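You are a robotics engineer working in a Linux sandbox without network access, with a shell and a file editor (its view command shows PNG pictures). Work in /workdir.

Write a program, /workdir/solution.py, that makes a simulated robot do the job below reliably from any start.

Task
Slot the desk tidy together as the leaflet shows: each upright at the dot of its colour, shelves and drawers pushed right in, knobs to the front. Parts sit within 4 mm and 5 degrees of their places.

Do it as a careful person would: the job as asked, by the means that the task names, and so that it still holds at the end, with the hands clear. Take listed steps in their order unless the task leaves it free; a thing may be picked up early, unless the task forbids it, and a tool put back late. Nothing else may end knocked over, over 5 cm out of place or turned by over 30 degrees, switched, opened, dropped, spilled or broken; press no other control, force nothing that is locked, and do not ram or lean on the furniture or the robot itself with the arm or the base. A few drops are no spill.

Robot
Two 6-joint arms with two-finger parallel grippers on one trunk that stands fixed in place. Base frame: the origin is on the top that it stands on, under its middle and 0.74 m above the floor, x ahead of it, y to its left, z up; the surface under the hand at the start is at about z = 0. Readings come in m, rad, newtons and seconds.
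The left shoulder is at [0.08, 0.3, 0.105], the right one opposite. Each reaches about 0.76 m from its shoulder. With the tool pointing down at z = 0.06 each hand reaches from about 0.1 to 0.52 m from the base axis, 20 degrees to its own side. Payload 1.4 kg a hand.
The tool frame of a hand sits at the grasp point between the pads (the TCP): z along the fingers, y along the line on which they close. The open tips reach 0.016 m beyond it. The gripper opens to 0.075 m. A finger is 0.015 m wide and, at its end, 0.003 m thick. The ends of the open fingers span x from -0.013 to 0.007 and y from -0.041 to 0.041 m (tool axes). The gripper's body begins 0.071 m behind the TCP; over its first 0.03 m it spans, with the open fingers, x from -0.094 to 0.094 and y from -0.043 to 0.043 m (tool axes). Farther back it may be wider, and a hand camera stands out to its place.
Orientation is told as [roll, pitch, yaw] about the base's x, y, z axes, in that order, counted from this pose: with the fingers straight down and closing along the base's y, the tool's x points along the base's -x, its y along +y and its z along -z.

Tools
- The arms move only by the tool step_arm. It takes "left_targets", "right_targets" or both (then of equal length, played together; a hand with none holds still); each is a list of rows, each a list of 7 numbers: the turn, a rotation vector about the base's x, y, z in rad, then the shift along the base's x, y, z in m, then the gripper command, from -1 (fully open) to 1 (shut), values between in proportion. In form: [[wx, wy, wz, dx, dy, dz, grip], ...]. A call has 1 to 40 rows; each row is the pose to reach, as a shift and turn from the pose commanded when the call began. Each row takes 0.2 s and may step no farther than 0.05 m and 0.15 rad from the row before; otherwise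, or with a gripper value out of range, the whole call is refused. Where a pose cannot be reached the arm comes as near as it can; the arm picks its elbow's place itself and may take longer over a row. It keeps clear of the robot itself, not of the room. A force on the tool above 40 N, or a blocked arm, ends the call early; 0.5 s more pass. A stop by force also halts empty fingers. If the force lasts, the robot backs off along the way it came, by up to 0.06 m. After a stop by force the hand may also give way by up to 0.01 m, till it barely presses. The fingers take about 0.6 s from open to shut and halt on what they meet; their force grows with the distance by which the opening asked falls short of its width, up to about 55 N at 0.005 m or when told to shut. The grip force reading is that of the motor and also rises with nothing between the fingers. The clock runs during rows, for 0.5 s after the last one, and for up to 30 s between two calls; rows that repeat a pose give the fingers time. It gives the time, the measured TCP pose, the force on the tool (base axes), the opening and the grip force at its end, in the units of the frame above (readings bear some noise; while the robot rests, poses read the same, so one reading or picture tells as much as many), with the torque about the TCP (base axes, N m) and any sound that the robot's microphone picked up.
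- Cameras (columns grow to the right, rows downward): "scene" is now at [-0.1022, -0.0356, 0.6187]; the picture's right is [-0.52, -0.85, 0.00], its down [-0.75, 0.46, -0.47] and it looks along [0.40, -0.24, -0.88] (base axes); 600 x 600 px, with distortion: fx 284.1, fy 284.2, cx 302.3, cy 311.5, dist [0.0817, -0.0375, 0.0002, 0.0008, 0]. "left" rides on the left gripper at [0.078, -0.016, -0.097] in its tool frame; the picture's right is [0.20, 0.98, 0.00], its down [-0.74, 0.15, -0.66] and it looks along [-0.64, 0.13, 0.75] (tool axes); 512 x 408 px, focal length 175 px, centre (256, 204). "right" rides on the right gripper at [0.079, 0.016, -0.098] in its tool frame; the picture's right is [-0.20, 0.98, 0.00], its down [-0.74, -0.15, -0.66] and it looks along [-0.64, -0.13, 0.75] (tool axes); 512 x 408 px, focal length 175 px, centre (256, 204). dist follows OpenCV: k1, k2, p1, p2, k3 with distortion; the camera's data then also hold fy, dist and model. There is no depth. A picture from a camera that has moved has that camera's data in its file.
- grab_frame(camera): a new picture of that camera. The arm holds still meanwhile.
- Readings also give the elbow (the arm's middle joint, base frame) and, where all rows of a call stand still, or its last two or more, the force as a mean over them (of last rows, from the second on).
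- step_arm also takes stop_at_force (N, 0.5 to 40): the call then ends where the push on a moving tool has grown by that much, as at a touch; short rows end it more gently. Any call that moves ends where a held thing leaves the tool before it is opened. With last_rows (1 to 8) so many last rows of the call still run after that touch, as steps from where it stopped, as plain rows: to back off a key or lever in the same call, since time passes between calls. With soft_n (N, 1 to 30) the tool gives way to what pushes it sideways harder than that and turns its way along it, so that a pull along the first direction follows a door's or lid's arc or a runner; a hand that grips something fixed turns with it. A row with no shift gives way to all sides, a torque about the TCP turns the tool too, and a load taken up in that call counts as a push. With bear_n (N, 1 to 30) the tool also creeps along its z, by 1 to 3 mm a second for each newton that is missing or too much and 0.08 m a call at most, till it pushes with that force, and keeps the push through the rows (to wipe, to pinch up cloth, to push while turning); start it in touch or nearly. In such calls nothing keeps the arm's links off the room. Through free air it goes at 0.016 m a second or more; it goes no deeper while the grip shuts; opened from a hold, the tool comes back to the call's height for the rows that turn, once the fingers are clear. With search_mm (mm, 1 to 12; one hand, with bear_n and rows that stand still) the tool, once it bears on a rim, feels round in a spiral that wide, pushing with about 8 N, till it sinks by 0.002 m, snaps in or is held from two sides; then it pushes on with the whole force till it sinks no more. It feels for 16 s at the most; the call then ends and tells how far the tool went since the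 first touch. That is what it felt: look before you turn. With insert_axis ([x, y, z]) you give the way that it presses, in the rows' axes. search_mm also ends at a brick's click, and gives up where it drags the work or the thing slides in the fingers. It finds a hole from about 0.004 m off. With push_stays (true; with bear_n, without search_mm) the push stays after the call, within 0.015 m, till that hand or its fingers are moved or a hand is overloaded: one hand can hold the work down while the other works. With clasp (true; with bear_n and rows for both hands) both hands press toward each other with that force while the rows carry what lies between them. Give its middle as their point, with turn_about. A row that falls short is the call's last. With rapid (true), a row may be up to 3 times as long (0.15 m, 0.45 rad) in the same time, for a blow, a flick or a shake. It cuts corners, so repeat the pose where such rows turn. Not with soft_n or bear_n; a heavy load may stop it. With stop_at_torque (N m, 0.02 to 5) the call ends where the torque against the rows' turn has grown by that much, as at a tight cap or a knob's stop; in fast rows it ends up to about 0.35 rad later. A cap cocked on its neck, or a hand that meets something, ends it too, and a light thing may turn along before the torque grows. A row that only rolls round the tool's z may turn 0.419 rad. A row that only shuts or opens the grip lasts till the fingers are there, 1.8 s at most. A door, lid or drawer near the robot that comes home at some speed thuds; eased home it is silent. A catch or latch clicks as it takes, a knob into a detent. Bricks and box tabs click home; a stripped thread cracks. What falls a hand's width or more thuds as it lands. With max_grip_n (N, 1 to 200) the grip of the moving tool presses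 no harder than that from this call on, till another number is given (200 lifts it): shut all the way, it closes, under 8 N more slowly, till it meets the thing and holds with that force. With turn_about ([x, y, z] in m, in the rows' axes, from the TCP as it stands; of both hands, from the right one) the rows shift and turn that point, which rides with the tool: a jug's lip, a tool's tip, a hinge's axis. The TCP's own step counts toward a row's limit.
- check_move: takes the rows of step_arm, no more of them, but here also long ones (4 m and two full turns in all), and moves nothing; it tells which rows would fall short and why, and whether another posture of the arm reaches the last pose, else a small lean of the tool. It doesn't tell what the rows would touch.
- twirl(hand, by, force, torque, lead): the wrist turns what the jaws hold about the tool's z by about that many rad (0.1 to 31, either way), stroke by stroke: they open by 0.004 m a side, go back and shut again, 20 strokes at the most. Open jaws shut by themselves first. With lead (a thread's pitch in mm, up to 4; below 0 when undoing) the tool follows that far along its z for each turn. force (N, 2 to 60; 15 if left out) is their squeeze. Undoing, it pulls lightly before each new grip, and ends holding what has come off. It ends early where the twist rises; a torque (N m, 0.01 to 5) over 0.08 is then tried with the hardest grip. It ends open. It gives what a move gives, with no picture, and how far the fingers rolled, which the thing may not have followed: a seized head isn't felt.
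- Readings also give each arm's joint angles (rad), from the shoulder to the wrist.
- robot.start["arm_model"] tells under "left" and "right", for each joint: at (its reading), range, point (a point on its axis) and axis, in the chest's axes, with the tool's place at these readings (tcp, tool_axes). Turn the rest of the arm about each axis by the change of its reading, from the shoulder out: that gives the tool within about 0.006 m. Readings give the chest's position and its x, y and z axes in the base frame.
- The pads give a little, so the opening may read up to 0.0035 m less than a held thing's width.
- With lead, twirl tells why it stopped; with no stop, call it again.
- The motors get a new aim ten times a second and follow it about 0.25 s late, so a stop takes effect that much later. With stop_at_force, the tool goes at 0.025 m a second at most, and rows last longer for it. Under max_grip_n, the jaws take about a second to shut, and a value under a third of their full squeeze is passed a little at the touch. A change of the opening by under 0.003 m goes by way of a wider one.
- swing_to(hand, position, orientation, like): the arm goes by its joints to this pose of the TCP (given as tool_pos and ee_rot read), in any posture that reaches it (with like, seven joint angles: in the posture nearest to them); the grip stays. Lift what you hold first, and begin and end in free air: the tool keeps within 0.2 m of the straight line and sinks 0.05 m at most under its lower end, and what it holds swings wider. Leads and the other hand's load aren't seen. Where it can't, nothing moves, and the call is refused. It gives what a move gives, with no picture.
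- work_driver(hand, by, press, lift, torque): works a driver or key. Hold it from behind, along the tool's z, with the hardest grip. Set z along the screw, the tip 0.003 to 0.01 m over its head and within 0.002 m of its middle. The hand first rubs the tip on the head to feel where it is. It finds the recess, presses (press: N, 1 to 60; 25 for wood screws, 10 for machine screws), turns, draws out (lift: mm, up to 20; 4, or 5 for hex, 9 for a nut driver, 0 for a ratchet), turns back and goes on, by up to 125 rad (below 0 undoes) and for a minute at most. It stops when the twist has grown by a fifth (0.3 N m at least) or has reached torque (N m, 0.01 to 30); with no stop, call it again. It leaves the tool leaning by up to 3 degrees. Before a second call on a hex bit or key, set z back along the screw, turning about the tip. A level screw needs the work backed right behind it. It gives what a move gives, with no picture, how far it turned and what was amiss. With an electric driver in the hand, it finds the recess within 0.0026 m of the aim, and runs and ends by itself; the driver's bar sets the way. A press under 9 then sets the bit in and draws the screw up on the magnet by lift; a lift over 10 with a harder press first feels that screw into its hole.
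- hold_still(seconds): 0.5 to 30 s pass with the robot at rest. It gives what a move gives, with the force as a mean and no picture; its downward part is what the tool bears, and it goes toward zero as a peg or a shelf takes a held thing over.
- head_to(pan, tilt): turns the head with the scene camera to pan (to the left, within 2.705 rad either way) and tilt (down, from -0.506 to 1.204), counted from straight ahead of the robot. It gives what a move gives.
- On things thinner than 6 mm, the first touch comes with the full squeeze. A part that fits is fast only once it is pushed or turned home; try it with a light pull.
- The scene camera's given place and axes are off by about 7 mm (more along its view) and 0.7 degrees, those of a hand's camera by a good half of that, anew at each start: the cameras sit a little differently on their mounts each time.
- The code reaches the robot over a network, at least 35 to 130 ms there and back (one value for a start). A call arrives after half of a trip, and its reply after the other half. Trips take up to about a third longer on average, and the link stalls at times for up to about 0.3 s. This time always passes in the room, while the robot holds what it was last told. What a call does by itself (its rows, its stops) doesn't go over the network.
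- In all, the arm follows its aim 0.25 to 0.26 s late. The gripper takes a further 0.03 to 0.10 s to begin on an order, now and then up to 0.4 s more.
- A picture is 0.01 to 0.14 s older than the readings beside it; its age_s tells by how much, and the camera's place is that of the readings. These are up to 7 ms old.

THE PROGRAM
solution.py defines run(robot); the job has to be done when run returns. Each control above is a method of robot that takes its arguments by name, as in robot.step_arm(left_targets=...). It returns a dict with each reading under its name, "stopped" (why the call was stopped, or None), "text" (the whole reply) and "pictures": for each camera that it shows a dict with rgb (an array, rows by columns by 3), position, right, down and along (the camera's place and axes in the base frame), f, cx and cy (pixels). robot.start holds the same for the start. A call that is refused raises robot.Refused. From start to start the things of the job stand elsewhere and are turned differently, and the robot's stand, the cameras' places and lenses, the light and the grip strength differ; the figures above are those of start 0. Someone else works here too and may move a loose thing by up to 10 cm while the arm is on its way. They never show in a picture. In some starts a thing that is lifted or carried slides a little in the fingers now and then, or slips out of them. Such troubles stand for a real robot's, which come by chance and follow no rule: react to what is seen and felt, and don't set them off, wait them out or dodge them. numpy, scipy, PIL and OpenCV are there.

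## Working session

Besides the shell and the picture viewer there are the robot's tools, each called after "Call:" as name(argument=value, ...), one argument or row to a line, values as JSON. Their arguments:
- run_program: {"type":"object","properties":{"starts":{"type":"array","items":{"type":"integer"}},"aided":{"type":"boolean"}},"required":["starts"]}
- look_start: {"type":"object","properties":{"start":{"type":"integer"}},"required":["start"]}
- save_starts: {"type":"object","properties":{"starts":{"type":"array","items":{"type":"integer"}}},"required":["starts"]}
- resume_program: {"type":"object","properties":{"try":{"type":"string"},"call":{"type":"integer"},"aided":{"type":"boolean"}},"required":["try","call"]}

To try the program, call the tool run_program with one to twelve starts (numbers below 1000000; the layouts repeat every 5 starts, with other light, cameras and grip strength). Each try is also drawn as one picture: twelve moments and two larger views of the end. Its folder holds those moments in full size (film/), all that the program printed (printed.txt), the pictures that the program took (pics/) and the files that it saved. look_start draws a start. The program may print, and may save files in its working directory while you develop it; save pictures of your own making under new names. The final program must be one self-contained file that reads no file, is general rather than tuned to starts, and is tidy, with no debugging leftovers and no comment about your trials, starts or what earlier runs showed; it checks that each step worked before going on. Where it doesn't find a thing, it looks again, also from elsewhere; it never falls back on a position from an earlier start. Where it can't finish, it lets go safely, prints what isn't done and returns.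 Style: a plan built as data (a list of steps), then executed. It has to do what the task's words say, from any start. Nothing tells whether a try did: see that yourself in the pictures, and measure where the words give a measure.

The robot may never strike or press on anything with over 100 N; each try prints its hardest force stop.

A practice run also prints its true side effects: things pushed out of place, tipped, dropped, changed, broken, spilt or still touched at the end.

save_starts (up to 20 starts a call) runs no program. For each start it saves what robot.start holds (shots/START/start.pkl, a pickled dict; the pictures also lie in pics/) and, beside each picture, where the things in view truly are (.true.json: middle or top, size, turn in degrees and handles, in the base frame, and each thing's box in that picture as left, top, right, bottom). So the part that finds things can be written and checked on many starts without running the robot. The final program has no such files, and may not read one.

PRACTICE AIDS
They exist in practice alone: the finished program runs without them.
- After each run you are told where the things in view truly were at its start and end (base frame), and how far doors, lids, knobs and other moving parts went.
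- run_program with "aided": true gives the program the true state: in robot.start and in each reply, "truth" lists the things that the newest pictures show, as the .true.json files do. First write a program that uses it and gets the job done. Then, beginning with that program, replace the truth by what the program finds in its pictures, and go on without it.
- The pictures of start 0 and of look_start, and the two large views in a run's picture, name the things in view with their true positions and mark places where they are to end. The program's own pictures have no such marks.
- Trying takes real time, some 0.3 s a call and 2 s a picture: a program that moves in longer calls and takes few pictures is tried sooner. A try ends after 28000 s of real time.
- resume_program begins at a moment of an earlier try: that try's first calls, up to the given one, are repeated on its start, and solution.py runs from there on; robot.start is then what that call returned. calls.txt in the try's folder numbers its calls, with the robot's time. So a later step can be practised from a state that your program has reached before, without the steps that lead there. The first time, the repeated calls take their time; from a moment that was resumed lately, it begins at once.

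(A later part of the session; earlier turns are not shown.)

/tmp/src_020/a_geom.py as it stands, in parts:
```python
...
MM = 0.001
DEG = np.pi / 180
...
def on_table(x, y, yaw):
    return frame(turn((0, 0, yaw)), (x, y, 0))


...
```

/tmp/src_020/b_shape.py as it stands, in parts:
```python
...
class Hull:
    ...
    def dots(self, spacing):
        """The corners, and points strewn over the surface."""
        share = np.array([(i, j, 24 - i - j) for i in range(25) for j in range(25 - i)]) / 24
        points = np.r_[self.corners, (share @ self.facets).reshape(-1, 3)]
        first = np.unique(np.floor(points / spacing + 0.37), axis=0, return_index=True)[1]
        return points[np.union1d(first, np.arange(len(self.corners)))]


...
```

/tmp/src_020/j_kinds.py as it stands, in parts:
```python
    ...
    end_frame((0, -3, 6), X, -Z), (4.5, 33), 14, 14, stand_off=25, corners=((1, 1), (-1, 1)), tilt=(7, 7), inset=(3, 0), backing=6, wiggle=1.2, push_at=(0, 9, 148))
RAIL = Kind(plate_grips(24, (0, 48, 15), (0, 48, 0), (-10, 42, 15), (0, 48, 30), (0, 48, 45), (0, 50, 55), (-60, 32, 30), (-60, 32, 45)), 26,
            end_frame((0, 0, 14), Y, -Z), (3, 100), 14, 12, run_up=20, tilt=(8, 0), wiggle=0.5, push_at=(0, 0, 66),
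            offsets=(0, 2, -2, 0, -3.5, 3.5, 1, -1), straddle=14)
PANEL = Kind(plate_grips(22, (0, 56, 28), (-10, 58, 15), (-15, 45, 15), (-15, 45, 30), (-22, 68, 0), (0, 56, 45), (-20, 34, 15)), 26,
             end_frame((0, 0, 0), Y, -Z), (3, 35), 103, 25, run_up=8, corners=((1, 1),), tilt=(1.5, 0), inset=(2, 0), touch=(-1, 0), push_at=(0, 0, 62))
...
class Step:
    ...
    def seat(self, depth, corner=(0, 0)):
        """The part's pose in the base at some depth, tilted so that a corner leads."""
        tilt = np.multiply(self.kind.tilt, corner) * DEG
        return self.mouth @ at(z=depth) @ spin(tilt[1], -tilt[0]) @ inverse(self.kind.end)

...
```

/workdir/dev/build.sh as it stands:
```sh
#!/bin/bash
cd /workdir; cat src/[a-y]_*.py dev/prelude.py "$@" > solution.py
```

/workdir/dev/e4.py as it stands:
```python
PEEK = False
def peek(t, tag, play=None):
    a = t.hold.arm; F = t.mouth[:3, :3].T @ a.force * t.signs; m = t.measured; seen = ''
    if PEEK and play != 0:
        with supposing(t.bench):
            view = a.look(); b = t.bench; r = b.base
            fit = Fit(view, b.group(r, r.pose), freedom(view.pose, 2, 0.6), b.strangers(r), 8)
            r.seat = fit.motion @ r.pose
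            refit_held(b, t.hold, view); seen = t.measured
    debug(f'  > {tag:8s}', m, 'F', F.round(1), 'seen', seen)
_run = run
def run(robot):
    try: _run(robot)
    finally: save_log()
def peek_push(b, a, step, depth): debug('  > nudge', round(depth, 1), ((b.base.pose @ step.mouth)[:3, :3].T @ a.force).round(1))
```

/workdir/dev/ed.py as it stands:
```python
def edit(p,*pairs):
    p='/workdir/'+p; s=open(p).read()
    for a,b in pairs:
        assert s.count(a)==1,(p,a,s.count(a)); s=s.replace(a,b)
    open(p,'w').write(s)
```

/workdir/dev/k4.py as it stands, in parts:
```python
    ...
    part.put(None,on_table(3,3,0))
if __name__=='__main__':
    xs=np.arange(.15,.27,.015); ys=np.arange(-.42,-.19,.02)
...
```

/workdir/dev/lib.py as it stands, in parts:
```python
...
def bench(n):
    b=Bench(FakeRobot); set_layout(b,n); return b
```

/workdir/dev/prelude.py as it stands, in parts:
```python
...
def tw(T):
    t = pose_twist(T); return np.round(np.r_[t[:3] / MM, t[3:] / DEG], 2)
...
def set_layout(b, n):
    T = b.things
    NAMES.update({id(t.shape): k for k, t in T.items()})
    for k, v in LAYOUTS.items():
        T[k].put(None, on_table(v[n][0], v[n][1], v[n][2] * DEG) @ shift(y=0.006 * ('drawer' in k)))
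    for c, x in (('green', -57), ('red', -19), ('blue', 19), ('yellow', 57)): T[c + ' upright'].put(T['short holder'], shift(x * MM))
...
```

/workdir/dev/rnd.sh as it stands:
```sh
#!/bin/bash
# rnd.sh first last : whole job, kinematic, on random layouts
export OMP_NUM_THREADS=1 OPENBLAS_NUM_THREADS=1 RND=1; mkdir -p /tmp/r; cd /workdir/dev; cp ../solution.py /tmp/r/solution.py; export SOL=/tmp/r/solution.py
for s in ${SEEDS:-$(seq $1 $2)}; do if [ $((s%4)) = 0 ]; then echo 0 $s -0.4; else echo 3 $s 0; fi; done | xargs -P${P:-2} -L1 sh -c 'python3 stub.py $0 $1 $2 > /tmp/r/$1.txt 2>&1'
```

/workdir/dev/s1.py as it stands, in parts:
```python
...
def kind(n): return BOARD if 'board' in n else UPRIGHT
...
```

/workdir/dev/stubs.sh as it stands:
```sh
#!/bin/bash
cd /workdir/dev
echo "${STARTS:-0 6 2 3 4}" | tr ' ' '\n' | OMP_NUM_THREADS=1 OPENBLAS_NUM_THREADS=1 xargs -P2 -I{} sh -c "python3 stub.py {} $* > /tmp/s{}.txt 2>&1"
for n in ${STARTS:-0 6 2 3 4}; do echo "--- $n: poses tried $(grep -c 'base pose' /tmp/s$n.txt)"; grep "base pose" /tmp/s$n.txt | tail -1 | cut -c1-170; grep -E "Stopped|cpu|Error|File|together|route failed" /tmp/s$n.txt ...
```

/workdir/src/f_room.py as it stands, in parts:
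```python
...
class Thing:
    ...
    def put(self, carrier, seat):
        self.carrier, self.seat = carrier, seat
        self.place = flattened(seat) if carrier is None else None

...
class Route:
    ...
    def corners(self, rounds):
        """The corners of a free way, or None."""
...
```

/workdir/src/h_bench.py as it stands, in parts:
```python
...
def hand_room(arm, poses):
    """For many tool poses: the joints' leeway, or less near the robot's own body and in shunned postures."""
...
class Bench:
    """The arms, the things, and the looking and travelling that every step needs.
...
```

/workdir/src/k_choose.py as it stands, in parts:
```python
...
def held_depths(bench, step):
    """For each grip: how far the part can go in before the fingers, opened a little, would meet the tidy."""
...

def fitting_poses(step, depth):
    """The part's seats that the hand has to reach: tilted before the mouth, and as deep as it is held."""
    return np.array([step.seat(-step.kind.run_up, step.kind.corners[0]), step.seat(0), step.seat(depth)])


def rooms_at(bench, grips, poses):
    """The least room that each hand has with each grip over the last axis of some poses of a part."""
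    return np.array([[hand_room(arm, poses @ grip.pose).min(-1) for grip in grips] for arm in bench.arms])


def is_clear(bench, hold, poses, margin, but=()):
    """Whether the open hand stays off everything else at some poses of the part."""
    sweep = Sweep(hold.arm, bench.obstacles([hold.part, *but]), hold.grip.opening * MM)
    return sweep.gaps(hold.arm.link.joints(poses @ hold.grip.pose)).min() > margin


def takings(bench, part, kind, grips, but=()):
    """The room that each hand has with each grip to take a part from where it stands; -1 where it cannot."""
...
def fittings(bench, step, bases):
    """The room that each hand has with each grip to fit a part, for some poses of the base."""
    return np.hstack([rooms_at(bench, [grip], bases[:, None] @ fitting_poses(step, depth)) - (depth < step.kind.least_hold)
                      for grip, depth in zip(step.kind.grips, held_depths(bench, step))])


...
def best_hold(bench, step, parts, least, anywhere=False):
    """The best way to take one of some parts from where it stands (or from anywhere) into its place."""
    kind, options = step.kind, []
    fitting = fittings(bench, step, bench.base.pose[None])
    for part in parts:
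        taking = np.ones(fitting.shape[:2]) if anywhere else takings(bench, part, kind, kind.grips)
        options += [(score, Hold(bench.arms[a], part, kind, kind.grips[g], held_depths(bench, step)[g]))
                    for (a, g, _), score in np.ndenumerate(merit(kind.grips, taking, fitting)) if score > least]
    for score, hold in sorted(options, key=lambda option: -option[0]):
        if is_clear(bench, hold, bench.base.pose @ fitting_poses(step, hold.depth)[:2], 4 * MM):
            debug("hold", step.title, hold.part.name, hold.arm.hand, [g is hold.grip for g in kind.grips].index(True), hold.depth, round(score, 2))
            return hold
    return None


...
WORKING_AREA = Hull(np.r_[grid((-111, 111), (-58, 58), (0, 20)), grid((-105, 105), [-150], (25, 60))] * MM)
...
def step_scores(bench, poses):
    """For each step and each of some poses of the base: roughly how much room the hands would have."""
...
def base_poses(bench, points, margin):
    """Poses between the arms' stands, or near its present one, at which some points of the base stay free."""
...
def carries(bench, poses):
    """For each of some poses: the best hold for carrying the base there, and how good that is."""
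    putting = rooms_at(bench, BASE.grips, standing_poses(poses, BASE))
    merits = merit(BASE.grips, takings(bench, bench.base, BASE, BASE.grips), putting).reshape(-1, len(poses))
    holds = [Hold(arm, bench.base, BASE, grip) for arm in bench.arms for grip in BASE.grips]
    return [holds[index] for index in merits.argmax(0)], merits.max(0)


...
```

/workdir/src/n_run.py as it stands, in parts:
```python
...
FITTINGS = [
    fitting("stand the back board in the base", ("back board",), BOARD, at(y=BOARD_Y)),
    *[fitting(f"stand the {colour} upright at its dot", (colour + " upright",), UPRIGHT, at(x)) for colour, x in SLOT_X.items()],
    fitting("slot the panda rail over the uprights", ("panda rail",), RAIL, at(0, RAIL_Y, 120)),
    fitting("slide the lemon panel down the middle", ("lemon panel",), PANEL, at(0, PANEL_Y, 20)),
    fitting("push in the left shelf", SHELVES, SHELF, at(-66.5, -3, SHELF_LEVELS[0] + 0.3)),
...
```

```bash
cd /workdir/dev; cat > r1.py <<'EOF'
from lib import *
import ast,re
debug=lambda *a:None
def from_log(s):
    b=Bench(FakeRobot); set_layout(b,3)
    line=[l for l in open(f'/tmp/r/{s}.txt') if l.startswith('layout')][0]
    L=ast.literal_eval(line[line.index('{'):])
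    for k,(x,y,w) in L.items(): b.things[k].put(None,on_table(x*MM,y*MM,w*DEG))
    return b
if __name__=='__main__':
  for s in sys.argv[1:]:
    b=from_log(s)
    poses,gaps=base_poses(b,WORKING_AREA.dots(0.02),0.01)
    if not len(poses): print(s,'no free poses'); continue
    sc=step_scores(b,poses)
    print(s,len(poses),'best per step',sc.max(1).round(2),'best min',sc.min(0).max().round(2),'carry',carries(b,poses)[1].max().round(2))
EOF
python3 r1.py 10 15 29 31 46 49 51 57 58 59 61 71 87 90 93 103
```

```text
10 155 best per step [ 0.13  0.23  0.14  0.23  0.25 -0.09  0.06  0.16  0.16  0.16  0.16  0.16  0.25] best min -0.23 carry 0.25
15 360 best per step [ 0.14  0.23  0.23  0.25  0.25 -0.04  0.07  0.25  0.25  0.25  0.16  0.18  0.25] best min -0.19 carry 0.25
29 337 best per step [ 0.14  0.23  0.22  0.23  0.23 -0.17  0.05  0.25  0.25  0.25  0.16  0.16  0.25] best min -0.19 carry 0.25
31 875 best per step [ 0.13  0.21  0.18  0.25  0.18 -0.17  0.09  0.25  0.25  0.25  0.16  0.16  0.25] best min -0.24 carry 0.25
46 466 best per step [ 0.14  0.23  0.23  0.25  0.25 -0.12  0.11  0.25  0.25  0.25  0.16  0.16  0.25] best min -0.23 carry 0.25
49 619 best per step [ 0.16  0.21  0.23  0.16  0.25 -0.12  0.11  0.16  0.16  0.16  0.16  0.16  0.25] best min -0.19 carry 0.25
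51 263 best per step [ 0.13  0.22  0.19  0.21  0.23 -0.04  0.07  0.25  0.25  0.25  0.16  0.16  0.25] best min -0.19 carry 0.25
57 126 best per step [ 0.11  0.23  0.23  0.23  0.25 -0.07  0.05  0.24  0.24  0.24  0.16  0.16  0.25] best min -0.2 carry 0.25
58 597 best per step [ 0.14  0.23  0.13  0.25  0.25 -0.12  0.11  0.25  0.25  0.25  0.16  0.16  0.25] best min -0.2 carry 0.25
59 670 best per step [ 0.17  0.23  0.23  0.25  0.25 -0.12  0.11  0.16  0.16  0.16  0.16  0.16  0.25] best min -0.19 carry 0.25
61 556 best per step [ 0.17  0.23  0.22  0.23  0.25 -0.05  0.13  0.25  0.25  0.25  0.16  0.16  0.25] best min -0.19 carry 0.25
71 477 best per step [ 0.16  0.23  0.12  0.25  0.25 -0.04  0.07  0.16  0.16  0.16  0.16  0.16  0.25] best min -0.2 carry 0.25
87 324 best per step [ 0.14  0.23  0.1   0.25  0.25 -0.05  0.07  0.25  0.25  0.25  0.16  0.16  0.25] best min -0.05 carry 0.25
90 280 best per step [ 0.14  0.23  0.23  0.23  0.25 -0.17  0.09  0.22  0.22  0.22  0.16  0.16  0.25] best min -0.17 carry 0.25
93 886 best per step [ 0.21  0.23  0.23  0.25  0.25 -0.11  0.09  0.16  0.16  0.16  0.16  0.16  0.25] best min -0.23 carry 0.25
103 387 best per step [ 0.17  0.23  0.13  0.23  0.25 -0.07  0.13  0.16  0.16  0.16  0.16  0.16  0.25] best min -0.22 carry 0.25
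```

```bash
cd /workdir/dev; cat > p_tmp.py <<'EOF'
from ed import edit
edit('src/k_choose.py',
('''def fitting_poses(step, depth):
    """The part's seats that the hand has to reach: tilted before the mouth, and as deep as it is held."""
    return np.array([step.seat(-step.kind.run_up, step.kind.corners[0]), step.seat(0), step.seat(depth)])
''','''def fitting_poses(step, depth):
    """The part's seats that the hand has to reach, for each corner that may lead: tilted before the mouth, and in."""
    return np.array([[step.seat(-step.kind.run_up, corner), step.seat(0), step.seat(depth)] for corner in step.kind.corners[:2]])
'''),
('''    return np.hstack([rooms_at(bench, [grip], bases[:, None] @ fitting_poses(step, depth)) - (depth < step.kind.least_hold)
                      for grip, depth in zip(step.kind.grips, held_depths(bench, step))])
''','''    return np.hstack([rooms_at(bench, [grip], bases[:, None, None] @ fitting_poses(step, depth)).max(-1)
                      - (depth < step.kind.least_hold) for grip, depth in zip(step.kind.grips, held_depths(bench, step))])
'''),
('''        if is_clear(bench, hold, bench.base.pose @ fitting_poses(step, hold.depth)[:2], 4 * MM):
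''','''        poses = bench.base.pose @ fitting_poses(step, hold.depth)[:, :2]
        if is_clear(bench, hold, poses[hand_room(hold.arm, poses @ hold.grip.pose).min(1).argmax()], 4 * MM):
'''))
edit('src/j_kinds.py',
('(0, 48, 45), (0, 50, 55), (-60, 32, 30), (-60, 32, 45))','(0, 48, 45), (0, 50, 55), (0, 35, 0), (0, 35, 12), (0, 35, -12), (-60, 32, 30), (-60, 32, 45))'))
EOF
python3 p_tmp.py;  python3 r1.py 10 15 29 31 46 49 51 57 58 59 61 71 87 90 93 103 25 38 43 47
```

```text
10 155 best per step [0.25 0.23 0.14 0.23 0.25 0.05 0.06 0.16 0.16 0.16 0.16 0.16 0.25] best min -0.1 carry 0.25
15 360 best per step [0.25 0.23 0.23 0.25 0.25 0.05 0.07 0.25 0.25 0.25 0.16 0.18 0.25] best min -0.01 carry 0.25
29 337 best per step [0.25 0.23 0.22 0.23 0.23 0.07 0.05 0.25 0.25 0.25 0.16 0.16 0.25] best min -0.03 carry 0.25
31 875 best per step [0.25 0.21 0.18 0.25 0.18 0.07 0.09 0.25 0.25 0.25 0.16 0.16 0.25] best min -0.1 carry 0.25
46 466 best per step [0.25 0.23 0.23 0.25 0.25 0.11 0.11 0.25 0.25 0.25 0.16 0.16 0.25] best min -0.04 carry 0.25
49 619 best per step [0.25 0.21 0.23 0.16 0.25 0.11 0.11 0.16 0.16 0.16 0.16 0.16 0.25] best min -0.07 carry 0.25
51 263 best per step [0.25 0.22 0.19 0.21 0.23 0.05 0.07 0.25 0.25 0.25 0.16 0.16 0.25] best min -0.01 carry 0.25
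57 126 best per step [0.25 0.23 0.23 0.23 0.25 0.05 0.05 0.24 0.24 0.24 0.16 0.16 0.25] best min -0.01 carry 0.25
58 597 best per step [0.25 0.23 0.13 0.25 0.25 0.11 0.11 0.25 0.25 0.25 0.16 0.16 0.25] best min -0.07 carry 0.25
59 670 best per step [0.25 0.23 0.23 0.25 0.25 0.11 0.11 0.16 0.16 0.16 0.16 0.16 0.25] best min -0.02 carry 0.25
61 556 best per step [0.25 0.23 0.22 0.23 0.25 0.15 0.13 0.25 0.25 0.25 0.16 0.16 0.25] best min -0.03 carry 0.25
71 477 best per step [0.25 0.23 0.12 0.25 0.25 0.08 0.07 0.16 0.16 0.16 0.16 0.16 0.25] best min -0.07 carry 0.25
87 324 best per step [0.25 0.23 0.1  0.25 0.25 0.07 0.07 0.25 0.25 0.25 0.16 0.16 0.25] best min -0.05 carry 0.25
90 280 best per step [0.25 0.23 0.23 0.23 0.25 0.08 0.09 0.22 0.22 0.22 0.16 0.16 0.25] best min 0.0 carry 0.25
93 886 best per step [0.25 0.23 0.23 0.25 0.25 0.11 0.09 0.16 0.16 0.16 0.16 0.16 0.25] best min -0.04 carry 0.25
103 387 best per step [0.25 0.23 0.13 0.23 0.25 0.15 0.13 0.16 0.16 0.16 0.16 0.16 0.25] best min -0.1 carry 0.25
25 450 best per step [0.25 0.23 0.25 0.23 0.25 0.1  0.06 0.16 0.16 0.16 0.16 0.16 0.25] best min 0.01 carry 0.25
38 539 best per step [0.25 0.23 0.23 0.25 0.25 0.15 0.13 0.25 0.25 0.25 0.16 0.16 0.25] best min 0.01 carry 0.25
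43 522 best per step [0.25 0.23 0.19 0.23 0.25 0.07 0.09 0.25 0.25 0.25 0.16 0.16 0.25] best min 0.0 carry 0.25
47 520 best per step [0.25 0.22 0.23 0.2  0.25 0.11 0.11 0.17 0.17 0.17 0.16 0.17 0.25] best min -0.04 carry 0.25
```

```bash
cd /workdir/dev; cat > r2.py <<'EOF'
from r1 import *
import r1
for s in sys.argv[1:]:
    b=from_log(s)
    poses,gaps=base_poses(b,WORKING_AREA.dots(0.02),0.01)
    sc=step_scores(b,poses)
    print('==',s,'holder',tw(b.things['long holder'].pose)[[0,1,5]])
    for i in np.argsort(-sc.min(0))[:2]: print('  ',tw(poses[i])[[0,1,5]],sc[:,i].round(2))
    o=np.delete(sc,[5,6],0).min(0); i=o.argmax(); print('  w/o',tw(poses[i])[[0,1,5]],sc[:,i].round(2))
    for nm,K in (('panda rail',RAIL),('lemon panel',PANEL)):
        t=takings(b,b.things[nm],K,K.grips,[b.base,b.things['back board']]); print('  ',nm,t[0,0::2].round(2),t[0,1::2].round(2))
EOF
python3 r2.py 10 29 31 46 49 58 71 87 103
```

```text
== 10 holder [ 383.  372. -113.]
   [355. 110. -90.] [ 0.07  0.01  0.07  0.22  0.22  0.01 -0.1   0.13  0.16  0.15  0.05  0.16  0.25]
   [340. 110. -90.] [ 0.05  0.01  0.07  0.23  0.22  0.02 -0.1   0.13  0.14  0.15  0.05  0.13  0.25]
  w/o [385.  95. -90.] [ 0.07  0.06  0.07  0.22  0.22 -0.06 -0.14  0.16  0.16  0.16  0.08  0.16  0.25]
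   panda rail [-1.   -0.01 -1.   -1.   -1.   -1.   -0.01 -1.   -1.   -1.   -1.  ] [ 0.57  0.39  0.59  0.74 -1.    0.64  0.44  0.59 -1.   -1.    0.6 ]
   lemon panel [-1. -1. -1. -1. -1. -1. -1.] [0.61 0.56 0.61 0.59 0.36 0.6  0.6 ]
== 29 holder [ 390.  337. -121.]
   [ 310.   65. -135.] [ 0.19  0.23  0.22  0.23  0.23 -0.03  0.01  0.13  0.2   0.2  -0.01  0.04  0.06]
   [ 295.   65. -135.] [ 0.21  0.23  0.22  0.23  0.23 -0.01  0.    0.09  0.2   0.2  -0.03  0.04  0.06]
  w/o [ 355.   35. -105.] [ 0.11  0.23  0.22  0.23  0.23 -0.11 -0.17  0.25  0.24  0.25  0.12  0.14  0.25]
   panda rail [-1. -1. -1. -1. -1. -1. -1. -1. -1. -1. -1.] [ 0.58  0.39  0.6   0.71 -1.    0.63  0.44  0.59 -1.   -1.    0.57]
   lemon panel [-1. -1. -1. -1. -1. -1. -1.] [0.59 0.57 0.59 0.55 0.36 0.57 0.58]
== 31 holder [ 402.  387. -119.]
   [ 265.  -10. -150.] [ 0.13 -0.07  0.08  0.03 -0.01 -0.1  -0.01  0.2   0.25  0.25  0.03  0.07  0.08]
   [325.   65.  -97.5] [ 0.05  0.09 -0.    0.23  0.18  0.   -0.1   0.24  0.17  0.21  0.11  0.08  0.22]
  w/o [ 325.   20. -105.] [ 0.08  0.09  0.06  0.23  0.18 -0.06 -0.14  0.25  0.15  0.19  0.16  0.07  0.22]
   panda rail [-1. -1. -1. -1. -1. -1. -1. -1. -1. -1. -1.] [ 0.58  0.35  0.61  0.77 -1.    0.68  0.4   0.58 -1.   -1.    0.62]
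   lemon panel [-1. -1. -1. -1. -1. -1. -1.] [0.65 0.58 0.63 0.62 0.33 0.63 0.64]
== 46 holder [ 411.  410. -116.]
   [ 220.     5.  -142.5] [ 0.16 -0.02  0.08  0.   -0.01  0.   -0.04  0.02  0.2   0.23 -0.03  0.04  0.05]
   [ 235.     5.  -142.5] [ 0.16 -0.06  0.1   0.02 -0.01 -0.02 -0.04  0.03  0.25  0.25 -0.02  0.05  0.07]
  w/o [370.   65.  -97.5] [ 0.11  0.1   0.14  0.23  0.23 -0.08 -0.15  0.25  0.25  0.25  0.11  0.16  0.25]
   panda rail [-1. -1. -1. -1. -1. -1. -1. -1. -1. -1. -1.] [ 0.56  0.32  0.59  0.8  -1.    0.72  0.37  0.56 -1.   -1.    0.67]
   lemon panel [-1. -1. -1. -1. -1. -1. -1.] [0.7  0.57 0.62 0.67 0.31 0.69 0.66]
== 49 holder [ 411.  385. -121.]
   [ 295.   35. -150.] [ 0.21  0.04 -0.05  0.12 -0.07 -0.02  0.04  0.13  0.05  0.08  0.05  0.01  0.02]
   [ 295.    35.  -142.5] [ 0.17  0.04 -0.08  0.12  0.07 -0.05  0.01  0.08  0.1   0.1   0.01  0.04  0.06]
  w/o [370.   65.  -97.5] [ 0.11  0.1   0.19  0.12  0.23 -0.08 -0.15  0.16  0.16  0.16  0.11  0.16  0.25]
   panda rail [-1. -1. -1. -1. -1. -1. -1. -1. -1. -1. -1.] [ 0.58  0.33  0.6   0.79 -1.    0.7   0.38  0.58 -1.   -1.    0.64]
   lemon panel [-1. -1. -1. -1. -1. -1. -1.] [0.67 0.58 0.63 0.64 0.32 0.65 0.66]
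== 58 holder [ 386.  402. -113.]
   [ 235.    65.  -142.5] [ 0.25  0.09 -0.03  0.18 -0.07  0.04  0.01 -0.01  0.1   0.16 -0.07  0.    0.02]
   [ 250.    65.  -142.5] [ 0.25  0.09 -0.06  0.18 -0.07  0.03  0.01  0.03  0.1   0.16 -0.06  0.    0.02]
  w/o [ 340.   35. -105.] [ 0.13  0.1   0.12  0.23  0.25 -0.07 -0.15  0.25  0.21  0.24  0.13  0.11  0.25]
   panda rail [-1. -1. -1. -1. -1. -1. -1. -1. -1. -1. -1.] [ 0.58  0.37  0.6   0.75 -1.    0.66  0.42  0.59 -1.   -1.    0.61]
   lemon panel [-1. -1. -1. -1. -1. -1. -1.] [0.62 0.57 0.62 0.6  0.35 0.61 0.62]
== 71 holder [ 411.  344. -119.]
   [ 235.    65.  -142.5] [ 0.25  0.06 -0.03  0.17 -0.07  0.04  0.01 -0.01  0.06  0.08 -0.07  0.    0.02]
   [ 220.    65.  -127.5] [ 0.2   0.06 -0.04  0.17  0.16  0.05 -0.07 -0.06  0.11  0.12 -0.06  0.05  0.06]
  w/o [355.   65.  -97.5] [ 0.09  0.1   0.09  0.23  0.23 -0.04 -0.13  0.16  0.15  0.15  0.11  0.14  0.25]
   panda rail [-1.   -0.03 -1.   -1.   -1.   -1.   -0.03 -1.   -1.   -1.   -1.  ] [ 0.55  0.36  0.57  0.73 -1.    0.65  0.4   0.56 -1.   -1.    0.65]
   lemon panel [-1. -1. -1. -1. -1. -1. -1.] [0.68 0.55 0.6  0.65 0.34 0.67 0.64]
== 87 holder [ 402.  364. -109.]
   [235.  155.  -22.5] [ 0.12  0.22  0.1   0.23  0.22  0.   -0.05  0.03  0.08  0.08  0.04  0.16  0.25]
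   [220.  155.  -22.5] [ 0.12  0.21  0.1   0.23  0.22  0.   -0.05  0.01  0.08  0.08  0.01  0.16  0.25]
  w/o [280.  125.  -67.5] [ 0.12  0.16  0.1   0.23  0.22  0.03 -0.07  0.17  0.24  0.22  0.11  0.13  0.18]
   panda rail [-1.    0.09 -1.   -1.   -1.   -1.    0.09 -0.02 -1.   -1.   -1.  ] [ 0.53  0.37  0.55  0.67 -1.    0.6   0.42  0.55 -1.   -1.    0.61]
   lemon panel [-1.   -1.   -1.   -1.   -0.02 -1.   -1.  ] [0.66 0.53 0.57 0.69 0.35 0.7  0.62]
== 103 holder [ 425.  403. -115.]
   [355. 110. -90.] [ 0.07  0.01  0.1   0.21  0.23  0.01 -0.1   0.13  0.16  0.15  0.05  0.16  0.25]
   [340. 110. -90.] [ 0.05  0.01  0.1   0.23  0.23  0.02 -0.1   0.13  0.14  0.15  0.05  0.13  0.25]
  w/o [370.   65.  -97.5] [ 0.1   0.1   0.11  0.23  0.23 -0.08 -0.15  0.16  0.16  0.16  0.11  0.16  0.25]
   panda rail [-1. -1. -1. -1. -1. -1. -1. -1. -1. -1. -1.] [ 0.54  0.3   0.56  0.76 -1.    0.7   0.35  0.54 -1.   -1.    0.72]
   lemon panel [-1. -1. -1. -1. -1. -1. -1.] [0.75 0.55 0.6  0.74 0.3  0.75 0.64]
```

```bash
cd /workdir/dev; cat > p_tmp.py <<'EOF'
from ed import edit
edit('src/j_kinds.py',
('(0, 56, 45), (-20, 34, 15))','(0, 56, 45), (-20, 34, 15), (8, 35, 0), (0, 35, 10))'),
('(0, 35, 12), (0, 35, -12), ','(0, 35, 12), '))
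EOF
python3 p_tmp.py; cat >> r2.py <<'EOF'
print([held_depths(b,FITTINGS[k]) for k in (5,6)])
EOF
python3 r2.py 10 15 29 31 46 49 51 57 58 59 61 71 87 90 93 103 25 38 43 47 | grep -v -E "panda|lemon|w/o" | awk '/==/{printf "%s ", $0; n=0; next} {if(n++==0 || /^\[\[/) print}'
```

```text
== 10 holder [ 383.  372. -113.]    [355. 110. -90.] [0.07 0.01 0.07 0.22 0.22 0.01 0.01 0.13 0.16 0.15 0.05 0.16 0.25]
== 15 holder [ 377.  377. -112.]    [310.   95.  -97.5] [0.1  0.22 0.18 0.23 0.23 0.03 0.03 0.2  0.15 0.18 0.04 0.16 0.23]
== 29 holder [ 390.  337. -121.]    [ 280.   65. -105.] [0.1  0.23 0.22 0.23 0.23 0.03 0.03 0.2  0.05 0.12 0.03 0.05 0.17]
== 31 holder [ 402.  387. -119.]    [325.   65.  -97.5] [ 0.05  0.09 -0.    0.23  0.18  0.   -0.01  0.24  0.17  0.21  0.11  0.08  0.22]
== 46 holder [ 411.  410. -116.]    [355. 110. -90.] [0.07 0.01 0.11 0.22 0.23 0.01 0.01 0.25 0.25 0.25 0.05 0.16 0.25]
== 49 holder [ 411.  385. -121.]    [310.   95.  -97.5] [0.1  0.04 0.17 0.12 0.23 0.03 0.03 0.09 0.06 0.1  0.04 0.09 0.23]
== 51 holder [ 387.  397. -107.]    [310.   95.  -97.5] [0.1  0.22 0.06 0.18 0.23 0.03 0.03 0.2  0.15 0.18 0.04 0.09 0.23]
== 57 holder [ 394.  361. -112.]    [310.   95.  -97.5] [0.1  0.23 0.21 0.23 0.23 0.03 0.03 0.2  0.15 0.18 0.04 0.09 0.23]
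== 58 holder [ 386.  402. -113.]    [310.   95.  -97.5] [0.1  0.09 0.11 0.21 0.23 0.03 0.03 0.2  0.15 0.18 0.04 0.09 0.23]
== 59 holder [ 374.  414. -115.]    [310.   95.  -97.5] [0.1  0.05 0.21 0.22 0.23 0.03 0.03 0.1  0.1  0.11 0.05 0.09 0.23]
== 61 holder [ 433.  411. -109.]    [310.   95.  -97.5] [0.07 0.19 0.15 0.22 0.23 0.03 0.03 0.2  0.15 0.18 0.04 0.09 0.23]
== 71 holder [ 411.  344. -119.]    [310.   95.  -97.5] [0.1  0.06 0.08 0.22 0.23 0.03 0.03 0.09 0.06 0.1  0.05 0.12 0.23]
== 87 holder [ 402.  364. -109.]    [370.  95. -90.] [ 0.1   0.06  0.05  0.23  0.22  0.   -0.01  0.25  0.25  0.25  0.08  0.16  0.25]
== 90 holder [ 399.  388. -114.]    [310.   95.  -97.5] [0.1  0.23 0.21 0.23 0.23 0.03 0.03 0.2  0.15 0.18 0.04 0.12 0.23]
== 93 holder [ 400.  385. -118.]    [355. 110. -90.] [0.07 0.01 0.22 0.22 0.23 0.01 0.01 0.13 0.16 0.15 0.11 0.16 0.25]
== 103 holder [ 425.  403. -115.]    [355. 110. -90.] [0.07 0.01 0.1  0.21 0.23 0.01 0.01 0.13 0.16 0.15 0.05 0.16 0.25]
== 25 holder [ 396.  325. -109.]    [265.  140.  -22.5] [0.22 0.23 0.23 0.23 0.23 0.09 0.07 0.07 0.08 0.08 0.12 0.16 0.25]
== 38 holder [ 411.  410. -119.]    [325. 140. -90.] [0.12 0.19 0.11 0.23 0.23 0.04 0.04 0.15 0.24 0.24 0.05 0.14 0.25]
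== 43 holder [ 424.  378. -107.]    [310.   95.  -97.5] [0.12 0.22 0.12 0.23 0.23 0.03 0.03 0.2  0.15 0.18 0.08 0.09 0.23]
== 47 holder [ 380.  413. -101.]    [310.   95.  -97.5] [0.11 0.15 0.17 0.2  0.23 0.03 0.03 0.17 0.15 0.17 0.04 0.17 0.23]
[[14, 14, 14, 14, 14, 14, 14, 14, 14, 14, 14, 14, 14, 14, 14, 14, 14, 14, 14, 14], [76, 76, 84, 80, 56, 56, 42, 42, 82, 82, 54, 54, 34, 34, 24, 26, 40, 40]]
```

```bash
cd /workdir; dev/build.sh dev/e4.py; dev/stubs.sh; rm -rf /tmp/src_021; cp -r src /tmp/src_021; (P=1 nohup dev/rnd.sh 0 103 > /dev/null 2>&1 &)
```

```text
--- 0: poses tried 2
  58.8 base pose [325.  200.    0.    0.    0.  -37.5] 0.272 0.012 [0.2  0.21 0.22 0.23 0.23 0.23 0.23 0.23 0.25 0.25 0.25 0.25 0.23]
The desk tidy is together.
cpu 41.28773856163025 sim 1232.6000000000015 looks 149 calls 426
--- 6: poses tried 1
  36.0 base pose [325. 110.   0.   0.   0. -75.] 0.224 0.029 [0.21 0.15 0.23 0.23 0.23 0.17 0.14 0.16 0.16 0.15 0.15 0.2  0.24]
The desk tidy is together.
cpu 32.441999673843384 sim 1212.600000000002 looks 154 calls 434
--- 2: poses tried 1
  36.6 base pose [340.  95.   0.   0.   0. -75.] 0.191 0.017 [0.17 0.2  0.15 0.23 0.23 0.16 0.17 0.21 0.21 0.21 0.16 0.13 0.22]
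The desk tidy is together.
cpu 34.89580011367798 sim 1233.0000000000032 looks 159 calls 442
--- 3: poses tried 1
  36.2 base pose [325.  140.    0.    0.    0.  -67.5] 0.171 0.022 [0.18 0.13 0.11 0.23 0.23 0.2  0.18 0.25 0.25 0.25 0.13 0.14 0.25]
The desk tidy is together.
cpu 34.59703302383423 sim 1170.6000000000024 looks 159 calls 436
--- 4: poses tried 1
  37.6 base pose [370.  -25.    0.    0.    0.  -82.5] 0.174 0.018 [0.13 0.23 0.13 0.24 0.22 0.23 0.25 0.25 0.25 0.19 0.13 0.25 0.25]
The desk tidy is together.
cpu 33.9221510887146 sim 1266.800000000002 looks 154 calls 434
```

Call:
run_program(
  starts=[36,37,38,39,41,42,43,44,46,70,75],
)

```text
start 36: the simulator could not run this start; take another

start 37: the program ran to its end; ended at 1930 s after 905 calls; force stops 0; side effects: none; picture: runs/021_start37/film.png
truly, at the start (base frame, m): desk tidy base middle [0.248, 0.089, 0.01], turned -84.0 degrees; red-dot upright middle [0.199, -0.124, 0.077], turned -88.0 degrees; yellow-dot upright middle [0.202, -0.2, 0.077], turned -88.0 degrees; green-dot upright middle [0.197, -0.086, 0.077], turned -88.0 degrees; blue-dot upright middle [0.2, -0.162, 0.077], turned -88.0 degrees; back board middle [0.452, 0.361, 0.065], turned -94.0 degrees; panda rail middle [0.416, 0.364, 0.039], turned -94.0 degrees; lemon panel middle [0.38, 0.366, 0.042], turned -94.0 degrees; small shelf board middle [0.232, 0.453, 0.017], turned -85.0 degrees; small shelf board middle [0.24, 0.366, 0.017], turned -85.0 degrees; small shelf board middle [0.248, 0.278, 0.017], turned -85.0 degrees; pink mini drawer middle [0.224, -0.276, 0.018], turned -92.0 degrees; green mini drawer middle [0.199, -0.367, 0.018], turned -89.0 degrees; purple mini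 drawer middle [0.362, -0.252, 0.018], turned -83.0 degrees; long board holder middle [0.416, 0.364, 0.01], turned -94.0 degrees; shelf rest middle [0.24, 0.366, 0.007], turned -85.0 degrees
truly, at the end (base frame, m): desk tidy base middle [0.341, 0.112, 0.01], turned -65.0 degrees; red-dot upright middle [0.297, 0.198, 0.077], turned -65.0 degrees; yellow-dot upright middle [0.323, 0.144, 0.077], turned -65.0 degrees; green-dot upright middle [0.354, 0.078, 0.077], turned -65.0 degrees; blue-dot upright middle [0.379, 0.023, 0.077], turned -65.0 degrees; back board middle [0.382, 0.131, 0.065], turned -65.0 degrees; panda rail middle [0.364, 0.123, 0.154], turned -65.0 degrees; lemon panel middle [0.305, 0.095, 0.057], turned -65.0 degrees; small shelf board middle [0.31, 0.171, 0.061], turned -65.0 degrees; small shelf board middle [0.367, 0.05, 0.106], turned -65.0 degrees; small shelf board middle [0.367, 0.051, 0.061], turned -65.0 degrees; pink mini drawer middle [0.305, 0.169, 0.038], turned -65.0 degrees; green mini drawer middle [0.362, 0.049, 0.038], turned -65.0 degrees; purple mini drawer middle [0.361, 0.048, 0.082], turned -65.0 degrees; shelf rest middle [0.24, 0.366, 0.007], turned -85.0 degrees; long board holder middle [0.416, 0.363, 0.01], turned -94.0 degrees
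The desk tidy is together.

start 38: the program ran to its end; ended at 1808 s after 839 calls; force stops 0; side effects: none; picture: runs/021_start38/film.png
truly, at the start (base frame, m): desk tidy base middle [0.247, 0.114, 0.01], turned -91.0 degrees; red-dot upright middle [0.227, -0.102, 0.077], turned -73.0 degrees; yellow-dot upright middle [0.249, -0.175, 0.077], turned -73.0 degrees; green-dot upright middle [0.216, -0.065, 0.077], turned -73.0 degrees; blue-dot upright middle [0.238, -0.138, 0.077], turned -73.0 degrees; back board middle [0.457, 0.387, 0.065], turned -90.0 degrees; panda rail middle [0.421, 0.387, 0.039], turned -90.0 degrees; lemon panel middle [0.385, 0.387, 0.042], turned -90.0 degrees; small shelf board middle [0.203, 0.491, 0.017], turned -77.0 degrees; small shelf board middle [0.223, 0.405, 0.017], turned -77.0 degrees; small shelf board middle [0.244, 0.32, 0.017], turned -77.0 degrees; pink mini drawer middle [0.22, -0.269, 0.018], turned -87.0 degrees; green mini drawer middle [0.197, -0.368, 0.018], turned -118.0 degrees; purple mini drawer middle [0.405, -0.18, 0.018], turned -102.0 degrees; long board holder middle [0.421, 0.387, 0.01], turned -90.0 degrees; shelf rest middle [0.223, 0.405, 0.007], turned -77.0 degrees
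truly, at the end (base frame, m): desk tidy base middle [0.325, 0.141, 0.01], turned -67.0 degrees; red-dot upright middle [0.285, 0.229, 0.077], turned -67.0 degrees; yellow-dot upright middle [0.308, 0.173, 0.077], turned -67.0 degrees; green-dot upright middle [0.336, 0.106, 0.077], turned -68.0 degrees; blue-dot upright middle [0.359, 0.051, 0.077], turned -67.0 degrees; back board middle [0.367, 0.159, 0.065], turned -67.0 degrees; panda rail middle [0.348, 0.15, 0.154], turned -67.0 degrees; lemon panel middle [0.288, 0.125, 0.057], turned -67.0 degrees; small shelf board middle [0.297, 0.201, 0.061], turned -67.0 degrees; small shelf board middle [0.348, 0.078, 0.061], turned -67.0 degrees; small shelf board middle [0.348, 0.078, 0.106], turned -67.0 degrees; pink mini drawer middle [0.293, 0.199, 0.038], turned -67.0 degrees; green mini drawer middle [0.343, 0.076, 0.038], turned -67.0 degrees; purple mini drawer middle [0.343, 0.077, 0.082], turned -67.0 degrees; shelf rest middle [0.223, 0.405, 0.007], turned -76.0 degrees; long board holder middle [0.422, 0.387, 0.01], turned -91.0 degrees
The desk tidy is together.

start 39: the program ran to its end; ended at 1706 s after 803 calls; force stops 0; side effects: none; picture: runs/021_start39/film.png
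truly, at the start (base frame, m): desk tidy base middle [0.259, 0.105, 0.01], turned -112.0 degrees; red-dot upright middle [0.136, -0.113, 0.077], turned -68.0 degrees; yellow-dot upright middle [0.164, -0.184, 0.077], turned -68.0 degrees; green-dot upright middle [0.122, -0.078, 0.077], turned -68.0 degrees; blue-dot upright middle [0.15, -0.148, 0.077], turned -68.0 degrees; back board middle [0.42, 0.413, 0.065], turned -75.0 degrees; panda rail middle [0.386, 0.404, 0.039], turned -75.0 degrees; lemon panel middle [0.351, 0.395, 0.042], turned -75.0 degrees; small shelf board middle [0.209, 0.471, 0.017], turned -101.0 degrees; small shelf board middle [0.192, 0.385, 0.017], turned -101.0 degrees; small shelf board middle [0.175, 0.298, 0.017], turned -101.0 degrees; pink mini drawer middle [0.237, -0.275, 0.018], turned -94.0 degrees; green mini drawer middle [0.254, -0.379, 0.018], turned -55.0 degrees; purple mini drawer middle [0.48, -0.176, 0.018], turned -73.0 degrees; long board holder middle [0.386, 0.404, 0.01], turned -75.0 degrees; desk tidy leaflet middle [0.61, 0.181, 0.133], turned -86.0 degrees
truly, at the end (base frame, m): desk tidy base middle [0.364, -0.04, 0.01], turned -89.0 degrees; red-dot upright middle [0.359, 0.056, 0.077], turned -89.0 degrees; yellow-dot upright middle [0.361, -0.004, 0.077], turned -89.0 degrees; green-dot upright middle [0.362, -0.076, 0.077], turned -89.0 degrees; blue-dot upright middle [0.364, -0.136, 0.077], turned -88.0 degrees; back board middle [0.41, -0.039, 0.065], turned -89.0 degrees; panda rail middle [0.389, -0.039, 0.154], turned -89.0 degrees; lemon panel middle [0.324, -0.041, 0.057], turned -89.0 degrees; small shelf board middle [0.36, 0.026, 0.061], turned -89.0 degrees; small shelf board middle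 [0.363, -0.106, 0.061], turned -89.0 degrees; small shelf board middle [0.363, -0.106, 0.106], turned -89.0 degrees; pink mini drawer middle [0.351, 0.026, 0.038], turned -89.0 degrees; green mini drawer middle [0.357, -0.107, 0.038], turned -89.0 degrees; purple mini drawer middle [0.355, -0.107, 0.082], turned -87.0 degrees; shelf rest middle [0.192, 0.385, 0.007], turned -101.0 degrees; long board holder middle [0.388, 0.404, 0.01], turned -76.0 degrees
The desk tidy is together.

start 41: the simulator could not run this start; take another

start 42: the program ran to its end; ended at 1813 s after 783 calls; force stops 0; side effects: none; picture: runs/021_start42/film.png
truly, at the start (base frame, m): desk tidy base middle [0.248, 0.089, 0.01], turned -84.0 degrees; red-dot upright middle [0.199, -0.124, 0.077], turned -88.0 degrees; yellow-dot upright middle [0.202, -0.2, 0.077], turned -88.0 degrees; green-dot upright middle [0.197, -0.086, 0.077], turned -88.0 degrees; blue-dot upright middle [0.2, -0.162, 0.077], turned -88.0 degrees; back board middle [0.452, 0.361, 0.065], turned -94.0 degrees; panda rail middle [0.416, 0.364, 0.039], turned -94.0 degrees; lemon panel middle [0.38, 0.366, 0.042], turned -94.0 degrees; small shelf board middle [0.232, 0.453, 0.017], turned -85.0 degrees; small shelf board middle [0.24, 0.366, 0.017], turned -85.0 degrees; small shelf board middle [0.248, 0.278, 0.017], turned -85.0 degrees; pink mini drawer middle [0.224, -0.276, 0.018], turned -92.0 degrees; green mini drawer middle [0.199, -0.367, 0.018], turned -89.0 degrees; purple mini drawer middle [0.362, -0.252, 0.018], turned -83.0 degrees; long board holder middle [0.416, 0.364, 0.01], turned -94.0 degrees; shelf rest middle [0.24, 0.366, 0.007], turned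 -85.0 degrees
truly, at the end (base frame, m): desk tidy base middle [0.353, 0.098, 0.01], turned -73.0 degrees; red-dot upright middle [0.323, 0.19, 0.077], turned -73.0 degrees; yellow-dot upright middle [0.34, 0.132, 0.077], turned -73.0 degrees; green-dot upright middle [0.361, 0.062, 0.077], turned -74.0 degrees; blue-dot upright middle [0.378, 0.004, 0.077], turned -73.0 degrees; back board middle [0.397, 0.111, 0.065], turned -73.0 degrees; panda rail middle [0.377, 0.105, 0.154], turned -73.0 degrees; lemon panel middle [0.315, 0.087, 0.057], turned -73.0 degrees; small shelf board middle [0.332, 0.161, 0.061], turned -73.0 degrees; small shelf board middle [0.369, 0.034, 0.106], turned -73.0 degrees; small shelf board middle [0.37, 0.034, 0.061], turned -73.0 degrees; pink mini drawer middle [0.327, 0.16, 0.038], turned -74.0 degrees; green mini drawer middle [0.365, 0.032, 0.038], turned -74.0 degrees; purple mini drawer middle [0.364, 0.031, 0.082], turned -74.0 degrees; shelf rest middle [0.24, 0.366, 0.007], turned -85.0 degrees; long board holder middle [0.416, 0.364, 0.01], turned -94.0 degrees
The desk tidy is together.

start 43: the program ran to its end; ended at 2162 s after 963 calls; force stops 0; side effects: none; picture: runs/021_start43/film.png
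truly, at the start (base frame, m): desk tidy base middle [0.247, 0.114, 0.01], turned -91.0 degrees; red-dot upright middle [0.227, -0.102, 0.077], turned -73.0 degrees; yellow-dot upright middle [0.249, -0.175, 0.077], turned -73.0 degrees; green-dot upright middle [0.216, -0.065, 0.077], turned -73.0 degrees; blue-dot upright middle [0.238, -0.138, 0.077], turned -73.0 degrees; back board middle [0.457, 0.387, 0.065], turned -90.0 degrees; panda rail middle [0.421, 0.387, 0.039], turned -90.0 degrees; lemon panel middle [0.385, 0.387, 0.042], turned -90.0 degrees; small shelf board middle [0.203, 0.491, 0.017], turned -77.0 degrees; small shelf board middle [0.223, 0.405, 0.017], turned -77.0 degrees; small shelf board middle [0.244, 0.32, 0.017], turned -77.0 degrees; pink mini drawer middle [0.22, -0.269, 0.018], turned -87.0 degrees; green mini drawer middle [0.197, -0.368, 0.018], turned -118.0 degrees; purple mini drawer middle [0.405, -0.18, 0.018], turned -102.0 degrees; long board holder middle [0.421, 0.387, 0.01], turned -90.0 degrees; shelf rest middle [0.223, 0.405, 0.007], turned -77.0 degrees
truly, at the end (base frame, m): desk tidy base middle [0.324, 0.14, 0.01], turned -67.0 degrees; red-dot upright middle [0.284, 0.228, 0.077], turned -67.0 degrees; yellow-dot upright middle [0.307, 0.173, 0.077], turned -67.0 degrees; green-dot upright middle [0.336, 0.106, 0.077], turned -67.0 degrees; blue-dot upright middle [0.36, 0.05, 0.077], turned -67.0 degrees; back board middle [0.366, 0.158, 0.065], turned -67.0 degrees; panda rail middle [0.348, 0.15, 0.154], turned -67.0 degrees; lemon panel middle [0.287, 0.125, 0.057], turned -67.0 degrees; small shelf board middle [0.348, 0.079, 0.106], turned -67.0 degrees; small shelf board middle [0.348, 0.078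, 0.061], turned -67.0 degrees; small shelf board middle [0.296, 0.201, 0.061], turned -67.0 degrees; pink mini drawer middle [0.291, 0.199, 0.038], turned -67.0 degrees; green mini drawer middle [0.342, 0.075, 0.038], turned -66.0 degrees; purple mini drawer middle [0.342, 0.076, 0.082], turned -67.0 degrees; shelf rest middle [0.223, 0.406, 0.007], turned -77.0 degrees; long board holder middle [0.421, 0.387, 0.01], turned -90.0 degrees
Trying again to set the base down within reach: the left arm was stopped on its way.
Trying again to push in the left shelf: the left arm was stopped on its way.
Trying again to push in the upper right shelf: no hand can bring the shelf 1 to its place.
The desk tidy is together.

start 44: the program ran to its end; ended at 1823 s after 831 calls; force stops 0; side effects: none; picture: runs/021_start44/film.png
truly, at the start (base frame, m): desk tidy base middle [0.259, 0.105, 0.01], turned -112.0 degrees; red-dot upright middle [0.136, -0.113, 0.077], turned -68.0 degrees; yellow-dot upright middle [0.164, -0.184, 0.077], turned -68.0 degrees; green-dot upright middle [0.122, -0.078, 0.077], turned -68.0 degrees; blue-dot upright middle [0.15, -0.148, 0.077], turned -68.0 degrees; back board middle [0.42, 0.414, 0.065], turned -75.0 degrees; panda rail middle [0.386, 0.404, 0.039], turned -75.0 degrees; lemon panel middle [0.351, 0.395, 0.042], turned -75.0 degrees; small shelf board middle [0.209, 0.471, 0.017], turned -101.0 degrees; small shelf board middle [0.192, 0.385, 0.017], turned -101.0 degrees; small shelf board middle [0.175, 0.298, 0.017], turned -101.0 degrees; pink mini drawer middle [0.237, -0.275, 0.018], turned -94.0 degrees; green mini drawer middle [0.254, -0.379, 0.018], turned -55.0 degrees; purple mini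 drawer middle [0.48, -0.176, 0.018], turned -73.0 degrees; long board holder middle [0.386, 0.404, 0.01], turned -75.0 degrees; desk tidy leaflet middle [0.61, 0.181, 0.133], turned -86.0 degrees
truly, at the end (base frame, m): desk tidy base middle [0.373, -0.025, 0.01], turned -79.0 degrees; red-dot upright middle [0.353, 0.069, 0.077], turned -79.0 degrees; yellow-dot upright middle [0.364, 0.01, 0.077], turned -79.0 degrees; green-dot upright middle [0.377, -0.062, 0.077], turned -80.0 degrees; blue-dot upright middle [0.388, -0.121, 0.077], turned -79.0 degrees; back board middle [0.418, -0.017, 0.065], turned -79.0 degrees; panda rail middle [0.398, -0.021, 0.154], turned -79.0 degrees; lemon panel middle [0.334, -0.033, 0.057], turned -79.0 degrees; small shelf board middle [0.358, 0.04, 0.061], turned -79.0 degrees; small shelf board middle [0.383, -0.091, 0.061], turned -79.0 degrees; small shelf board middle [0.383, -0.091, 0.106], turned -79.0 degrees; pink mini drawer middle [0.353, 0.039, 0.038], turned -79.0 degrees; green mini drawer middle [0.377, -0.093, 0.038], turned -80.0 degrees; purple mini drawer middle [0.378, -0.093, 0.082], turned -79.0 degrees; shelf rest middle [0.192, 0.385, 0.007], turned -101.0 degrees; long board holder middle [0.387, 0.404, 0.01], turned -75.0 degrees
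The desk tidy is together.

start 46: the simulator could not run this start; take another

start 70: the program ran to its end; ended at 1861 s after 828 calls; force stops 0; side effects: none; picture: runs/021_start70/film.png
truly, at the start (base frame, m): desk tidy base middle [0.257, -0.309, 0.01], turned -95.0 degrees; red-dot upright middle [0.324, -0.507, 0.077], turned -90.0 degrees; yellow-dot upright middle [0.324, -0.583, 0.077], turned -90.0 degrees; green-dot upright middle [0.324, -0.469, 0.077], turned -90.0 degrees; blue-dot upright middle [0.324, -0.545, 0.077], turned -90.0 degrees; back board middle [0.456, -0.064, 0.065], turned -93.0 degrees; panda rail middle [0.42, -0.063, 0.039], turned -93.0 degrees; lemon panel middle [0.384, -0.061, 0.042], turned -93.0 degrees; small shelf board middle [0.134, 0.071, 0.017], turned -65.0 degrees; small shelf board middle [0.171, -0.009, 0.017], turned -65.0 degrees; small shelf board middle [0.209, -0.088, 0.017], turned -65.0 degrees; pink mini drawer middle [0.18, -0.607, 0.018], turned -117.0 degrees; green mini drawer middle [0.194, -0.76, 0.018], turned -120.0 degrees; purple mini drawer middle [0.452, -0.693, 0.018], turned -85.0 degrees; short board holder middle [0.327, -0.526, 0.01], turned -90.0 degrees; long board holder middle [0.42, -0.063, 0.01], turned -93.0 degrees
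truly, at the end (base frame, m): desk tidy base middle [0.335, 0.196, 0.01], turned -37.0 degrees; red-dot upright middle [0.256, 0.251, 0.077], turned -37.0 degrees; yellow-dot upright middle [0.304, 0.215, 0.077], turned -37.0 degrees; green-dot upright middle [0.362, 0.171, 0.077], turned -37.0 degrees; blue-dot upright middle [0.41, 0.135, 0.077], turned -37.0 degrees; back board middle [0.362, 0.232, 0.065], turned -37.0 degrees; panda rail middle [0.35, 0.216, 0.154], turned -37.0 degrees; lemon panel middle [0.31, 0.164, 0.057], turned -37.0 degrees; small shelf board middle [0.386, 0.154, 0.106], turned -37.0 degrees; small shelf board middle [0.386, 0.154, 0.061], turned -37.0 degrees; small shelf board middle [0.28, 0.234, 0.061], turned -37.0 degrees; pink mini drawer middle [0.275, 0.228, 0.038], turned -37.0 degrees; green mini drawer middle [0.383, 0.149, 0.038], turned -38.0 degrees; purple mini drawer middle [0.383, 0.15, 0.082], turned -37.0 degrees; short board holder middle [0.327, -0.525, 0.01], turned -90.0 degrees
The desk tidy is together.

start 75: the simulator could not run this start; take another
```

```bash
cd /workdir; grep -E "seen pink|pushed pink" runs/021_start39/debug.txt | cut -c1-170; echo; grep -E "NOTE|TROUBLE|STEP" runs/021_start43/debug.txt | cut -c1-260; for s in 37 38 39 42 44 70; do echo $s $(grep -c "== tuck" runs/021_start$s/debug.txt) $(grep -c "NOTE" runs/021_start$s/debug.txt); done
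```

```text
1266.2 seen pink drawer believed -48.4 [(0.83, -47.4), (0.82, -47.8), (0.81, -48.2), (0.67, -46.7)]
1309.1 pushed pink drawer -47.4 -3.8 [ 0.1  1.3 -0.2]
1330.5 seen pink drawer believed -1.0 [(0.69, -1.8), (0.68, -1.1), (0.32, -6.8), (0.26, -21.1)]
1645.1 seen pink drawer believed -1.8 [(0.74, -1.8), (0.61, -2.0), (0.32, -6.7), (0.22, -23.1)]

   0.0 STEP 0 find the parts 
  46.2 STEP 1 set the base down within reach 
  70.0 NOTE stopped in row 8 (left hand): the held thing left the tool; the commanded pose is now the measured one ["left joints allow a turn about the tool's z of: [2.967, -1.222]", 'stopped in row 8 (left hand): the held thing left the tool; the commanded po
  70.0 TROUBLE the left arm was stopped on its way
 169.9 STEP 2 stand the back board in the base 
 269.9 STEP 3 stand the red upright at its dot 
 366.5 STEP 4 stand the yellow upright at its dot 
 469.2 STEP 5 stand the green upright at its dot 
 565.2 STEP 6 stand the blue upright at its dot 
 651.8 STEP 7 slot the panda rail over the uprights 
 734.3 STEP 8 slide the lemon panel down the middle 
 817.7 STEP 9 push in the left shelf 
 839.4 NOTE stopped in row 14 (left hand): the held thing left the tool; the commanded pose is now the measured one ["left joints allow a turn about the tool's z of: [1.571, -2.793]", 'stopped in row 14 (left hand): the held thing left the tool; the commanded 
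 839.4 TROUBLE the left arm was stopped on its way
1097.2 STEP 10 push in the lower right shelf 
1255.7 STEP 11 push in the upper right shelf 
1276.5 TROUBLE no hand can bring the shelf 1 to its place
1504.1 STEP 12 push in the pink drawer 
1753.8 STEP 13 push in the mint drawer 
1920.1 STEP 14 push in the purple drawer 
2074.1 STEP 15 check the shelves and drawers 
2112.6 STEP 16 press the back board upright 
37 17 0
38 14 1
39 13 0
42 13 0
44 15 0
70 15 0
```

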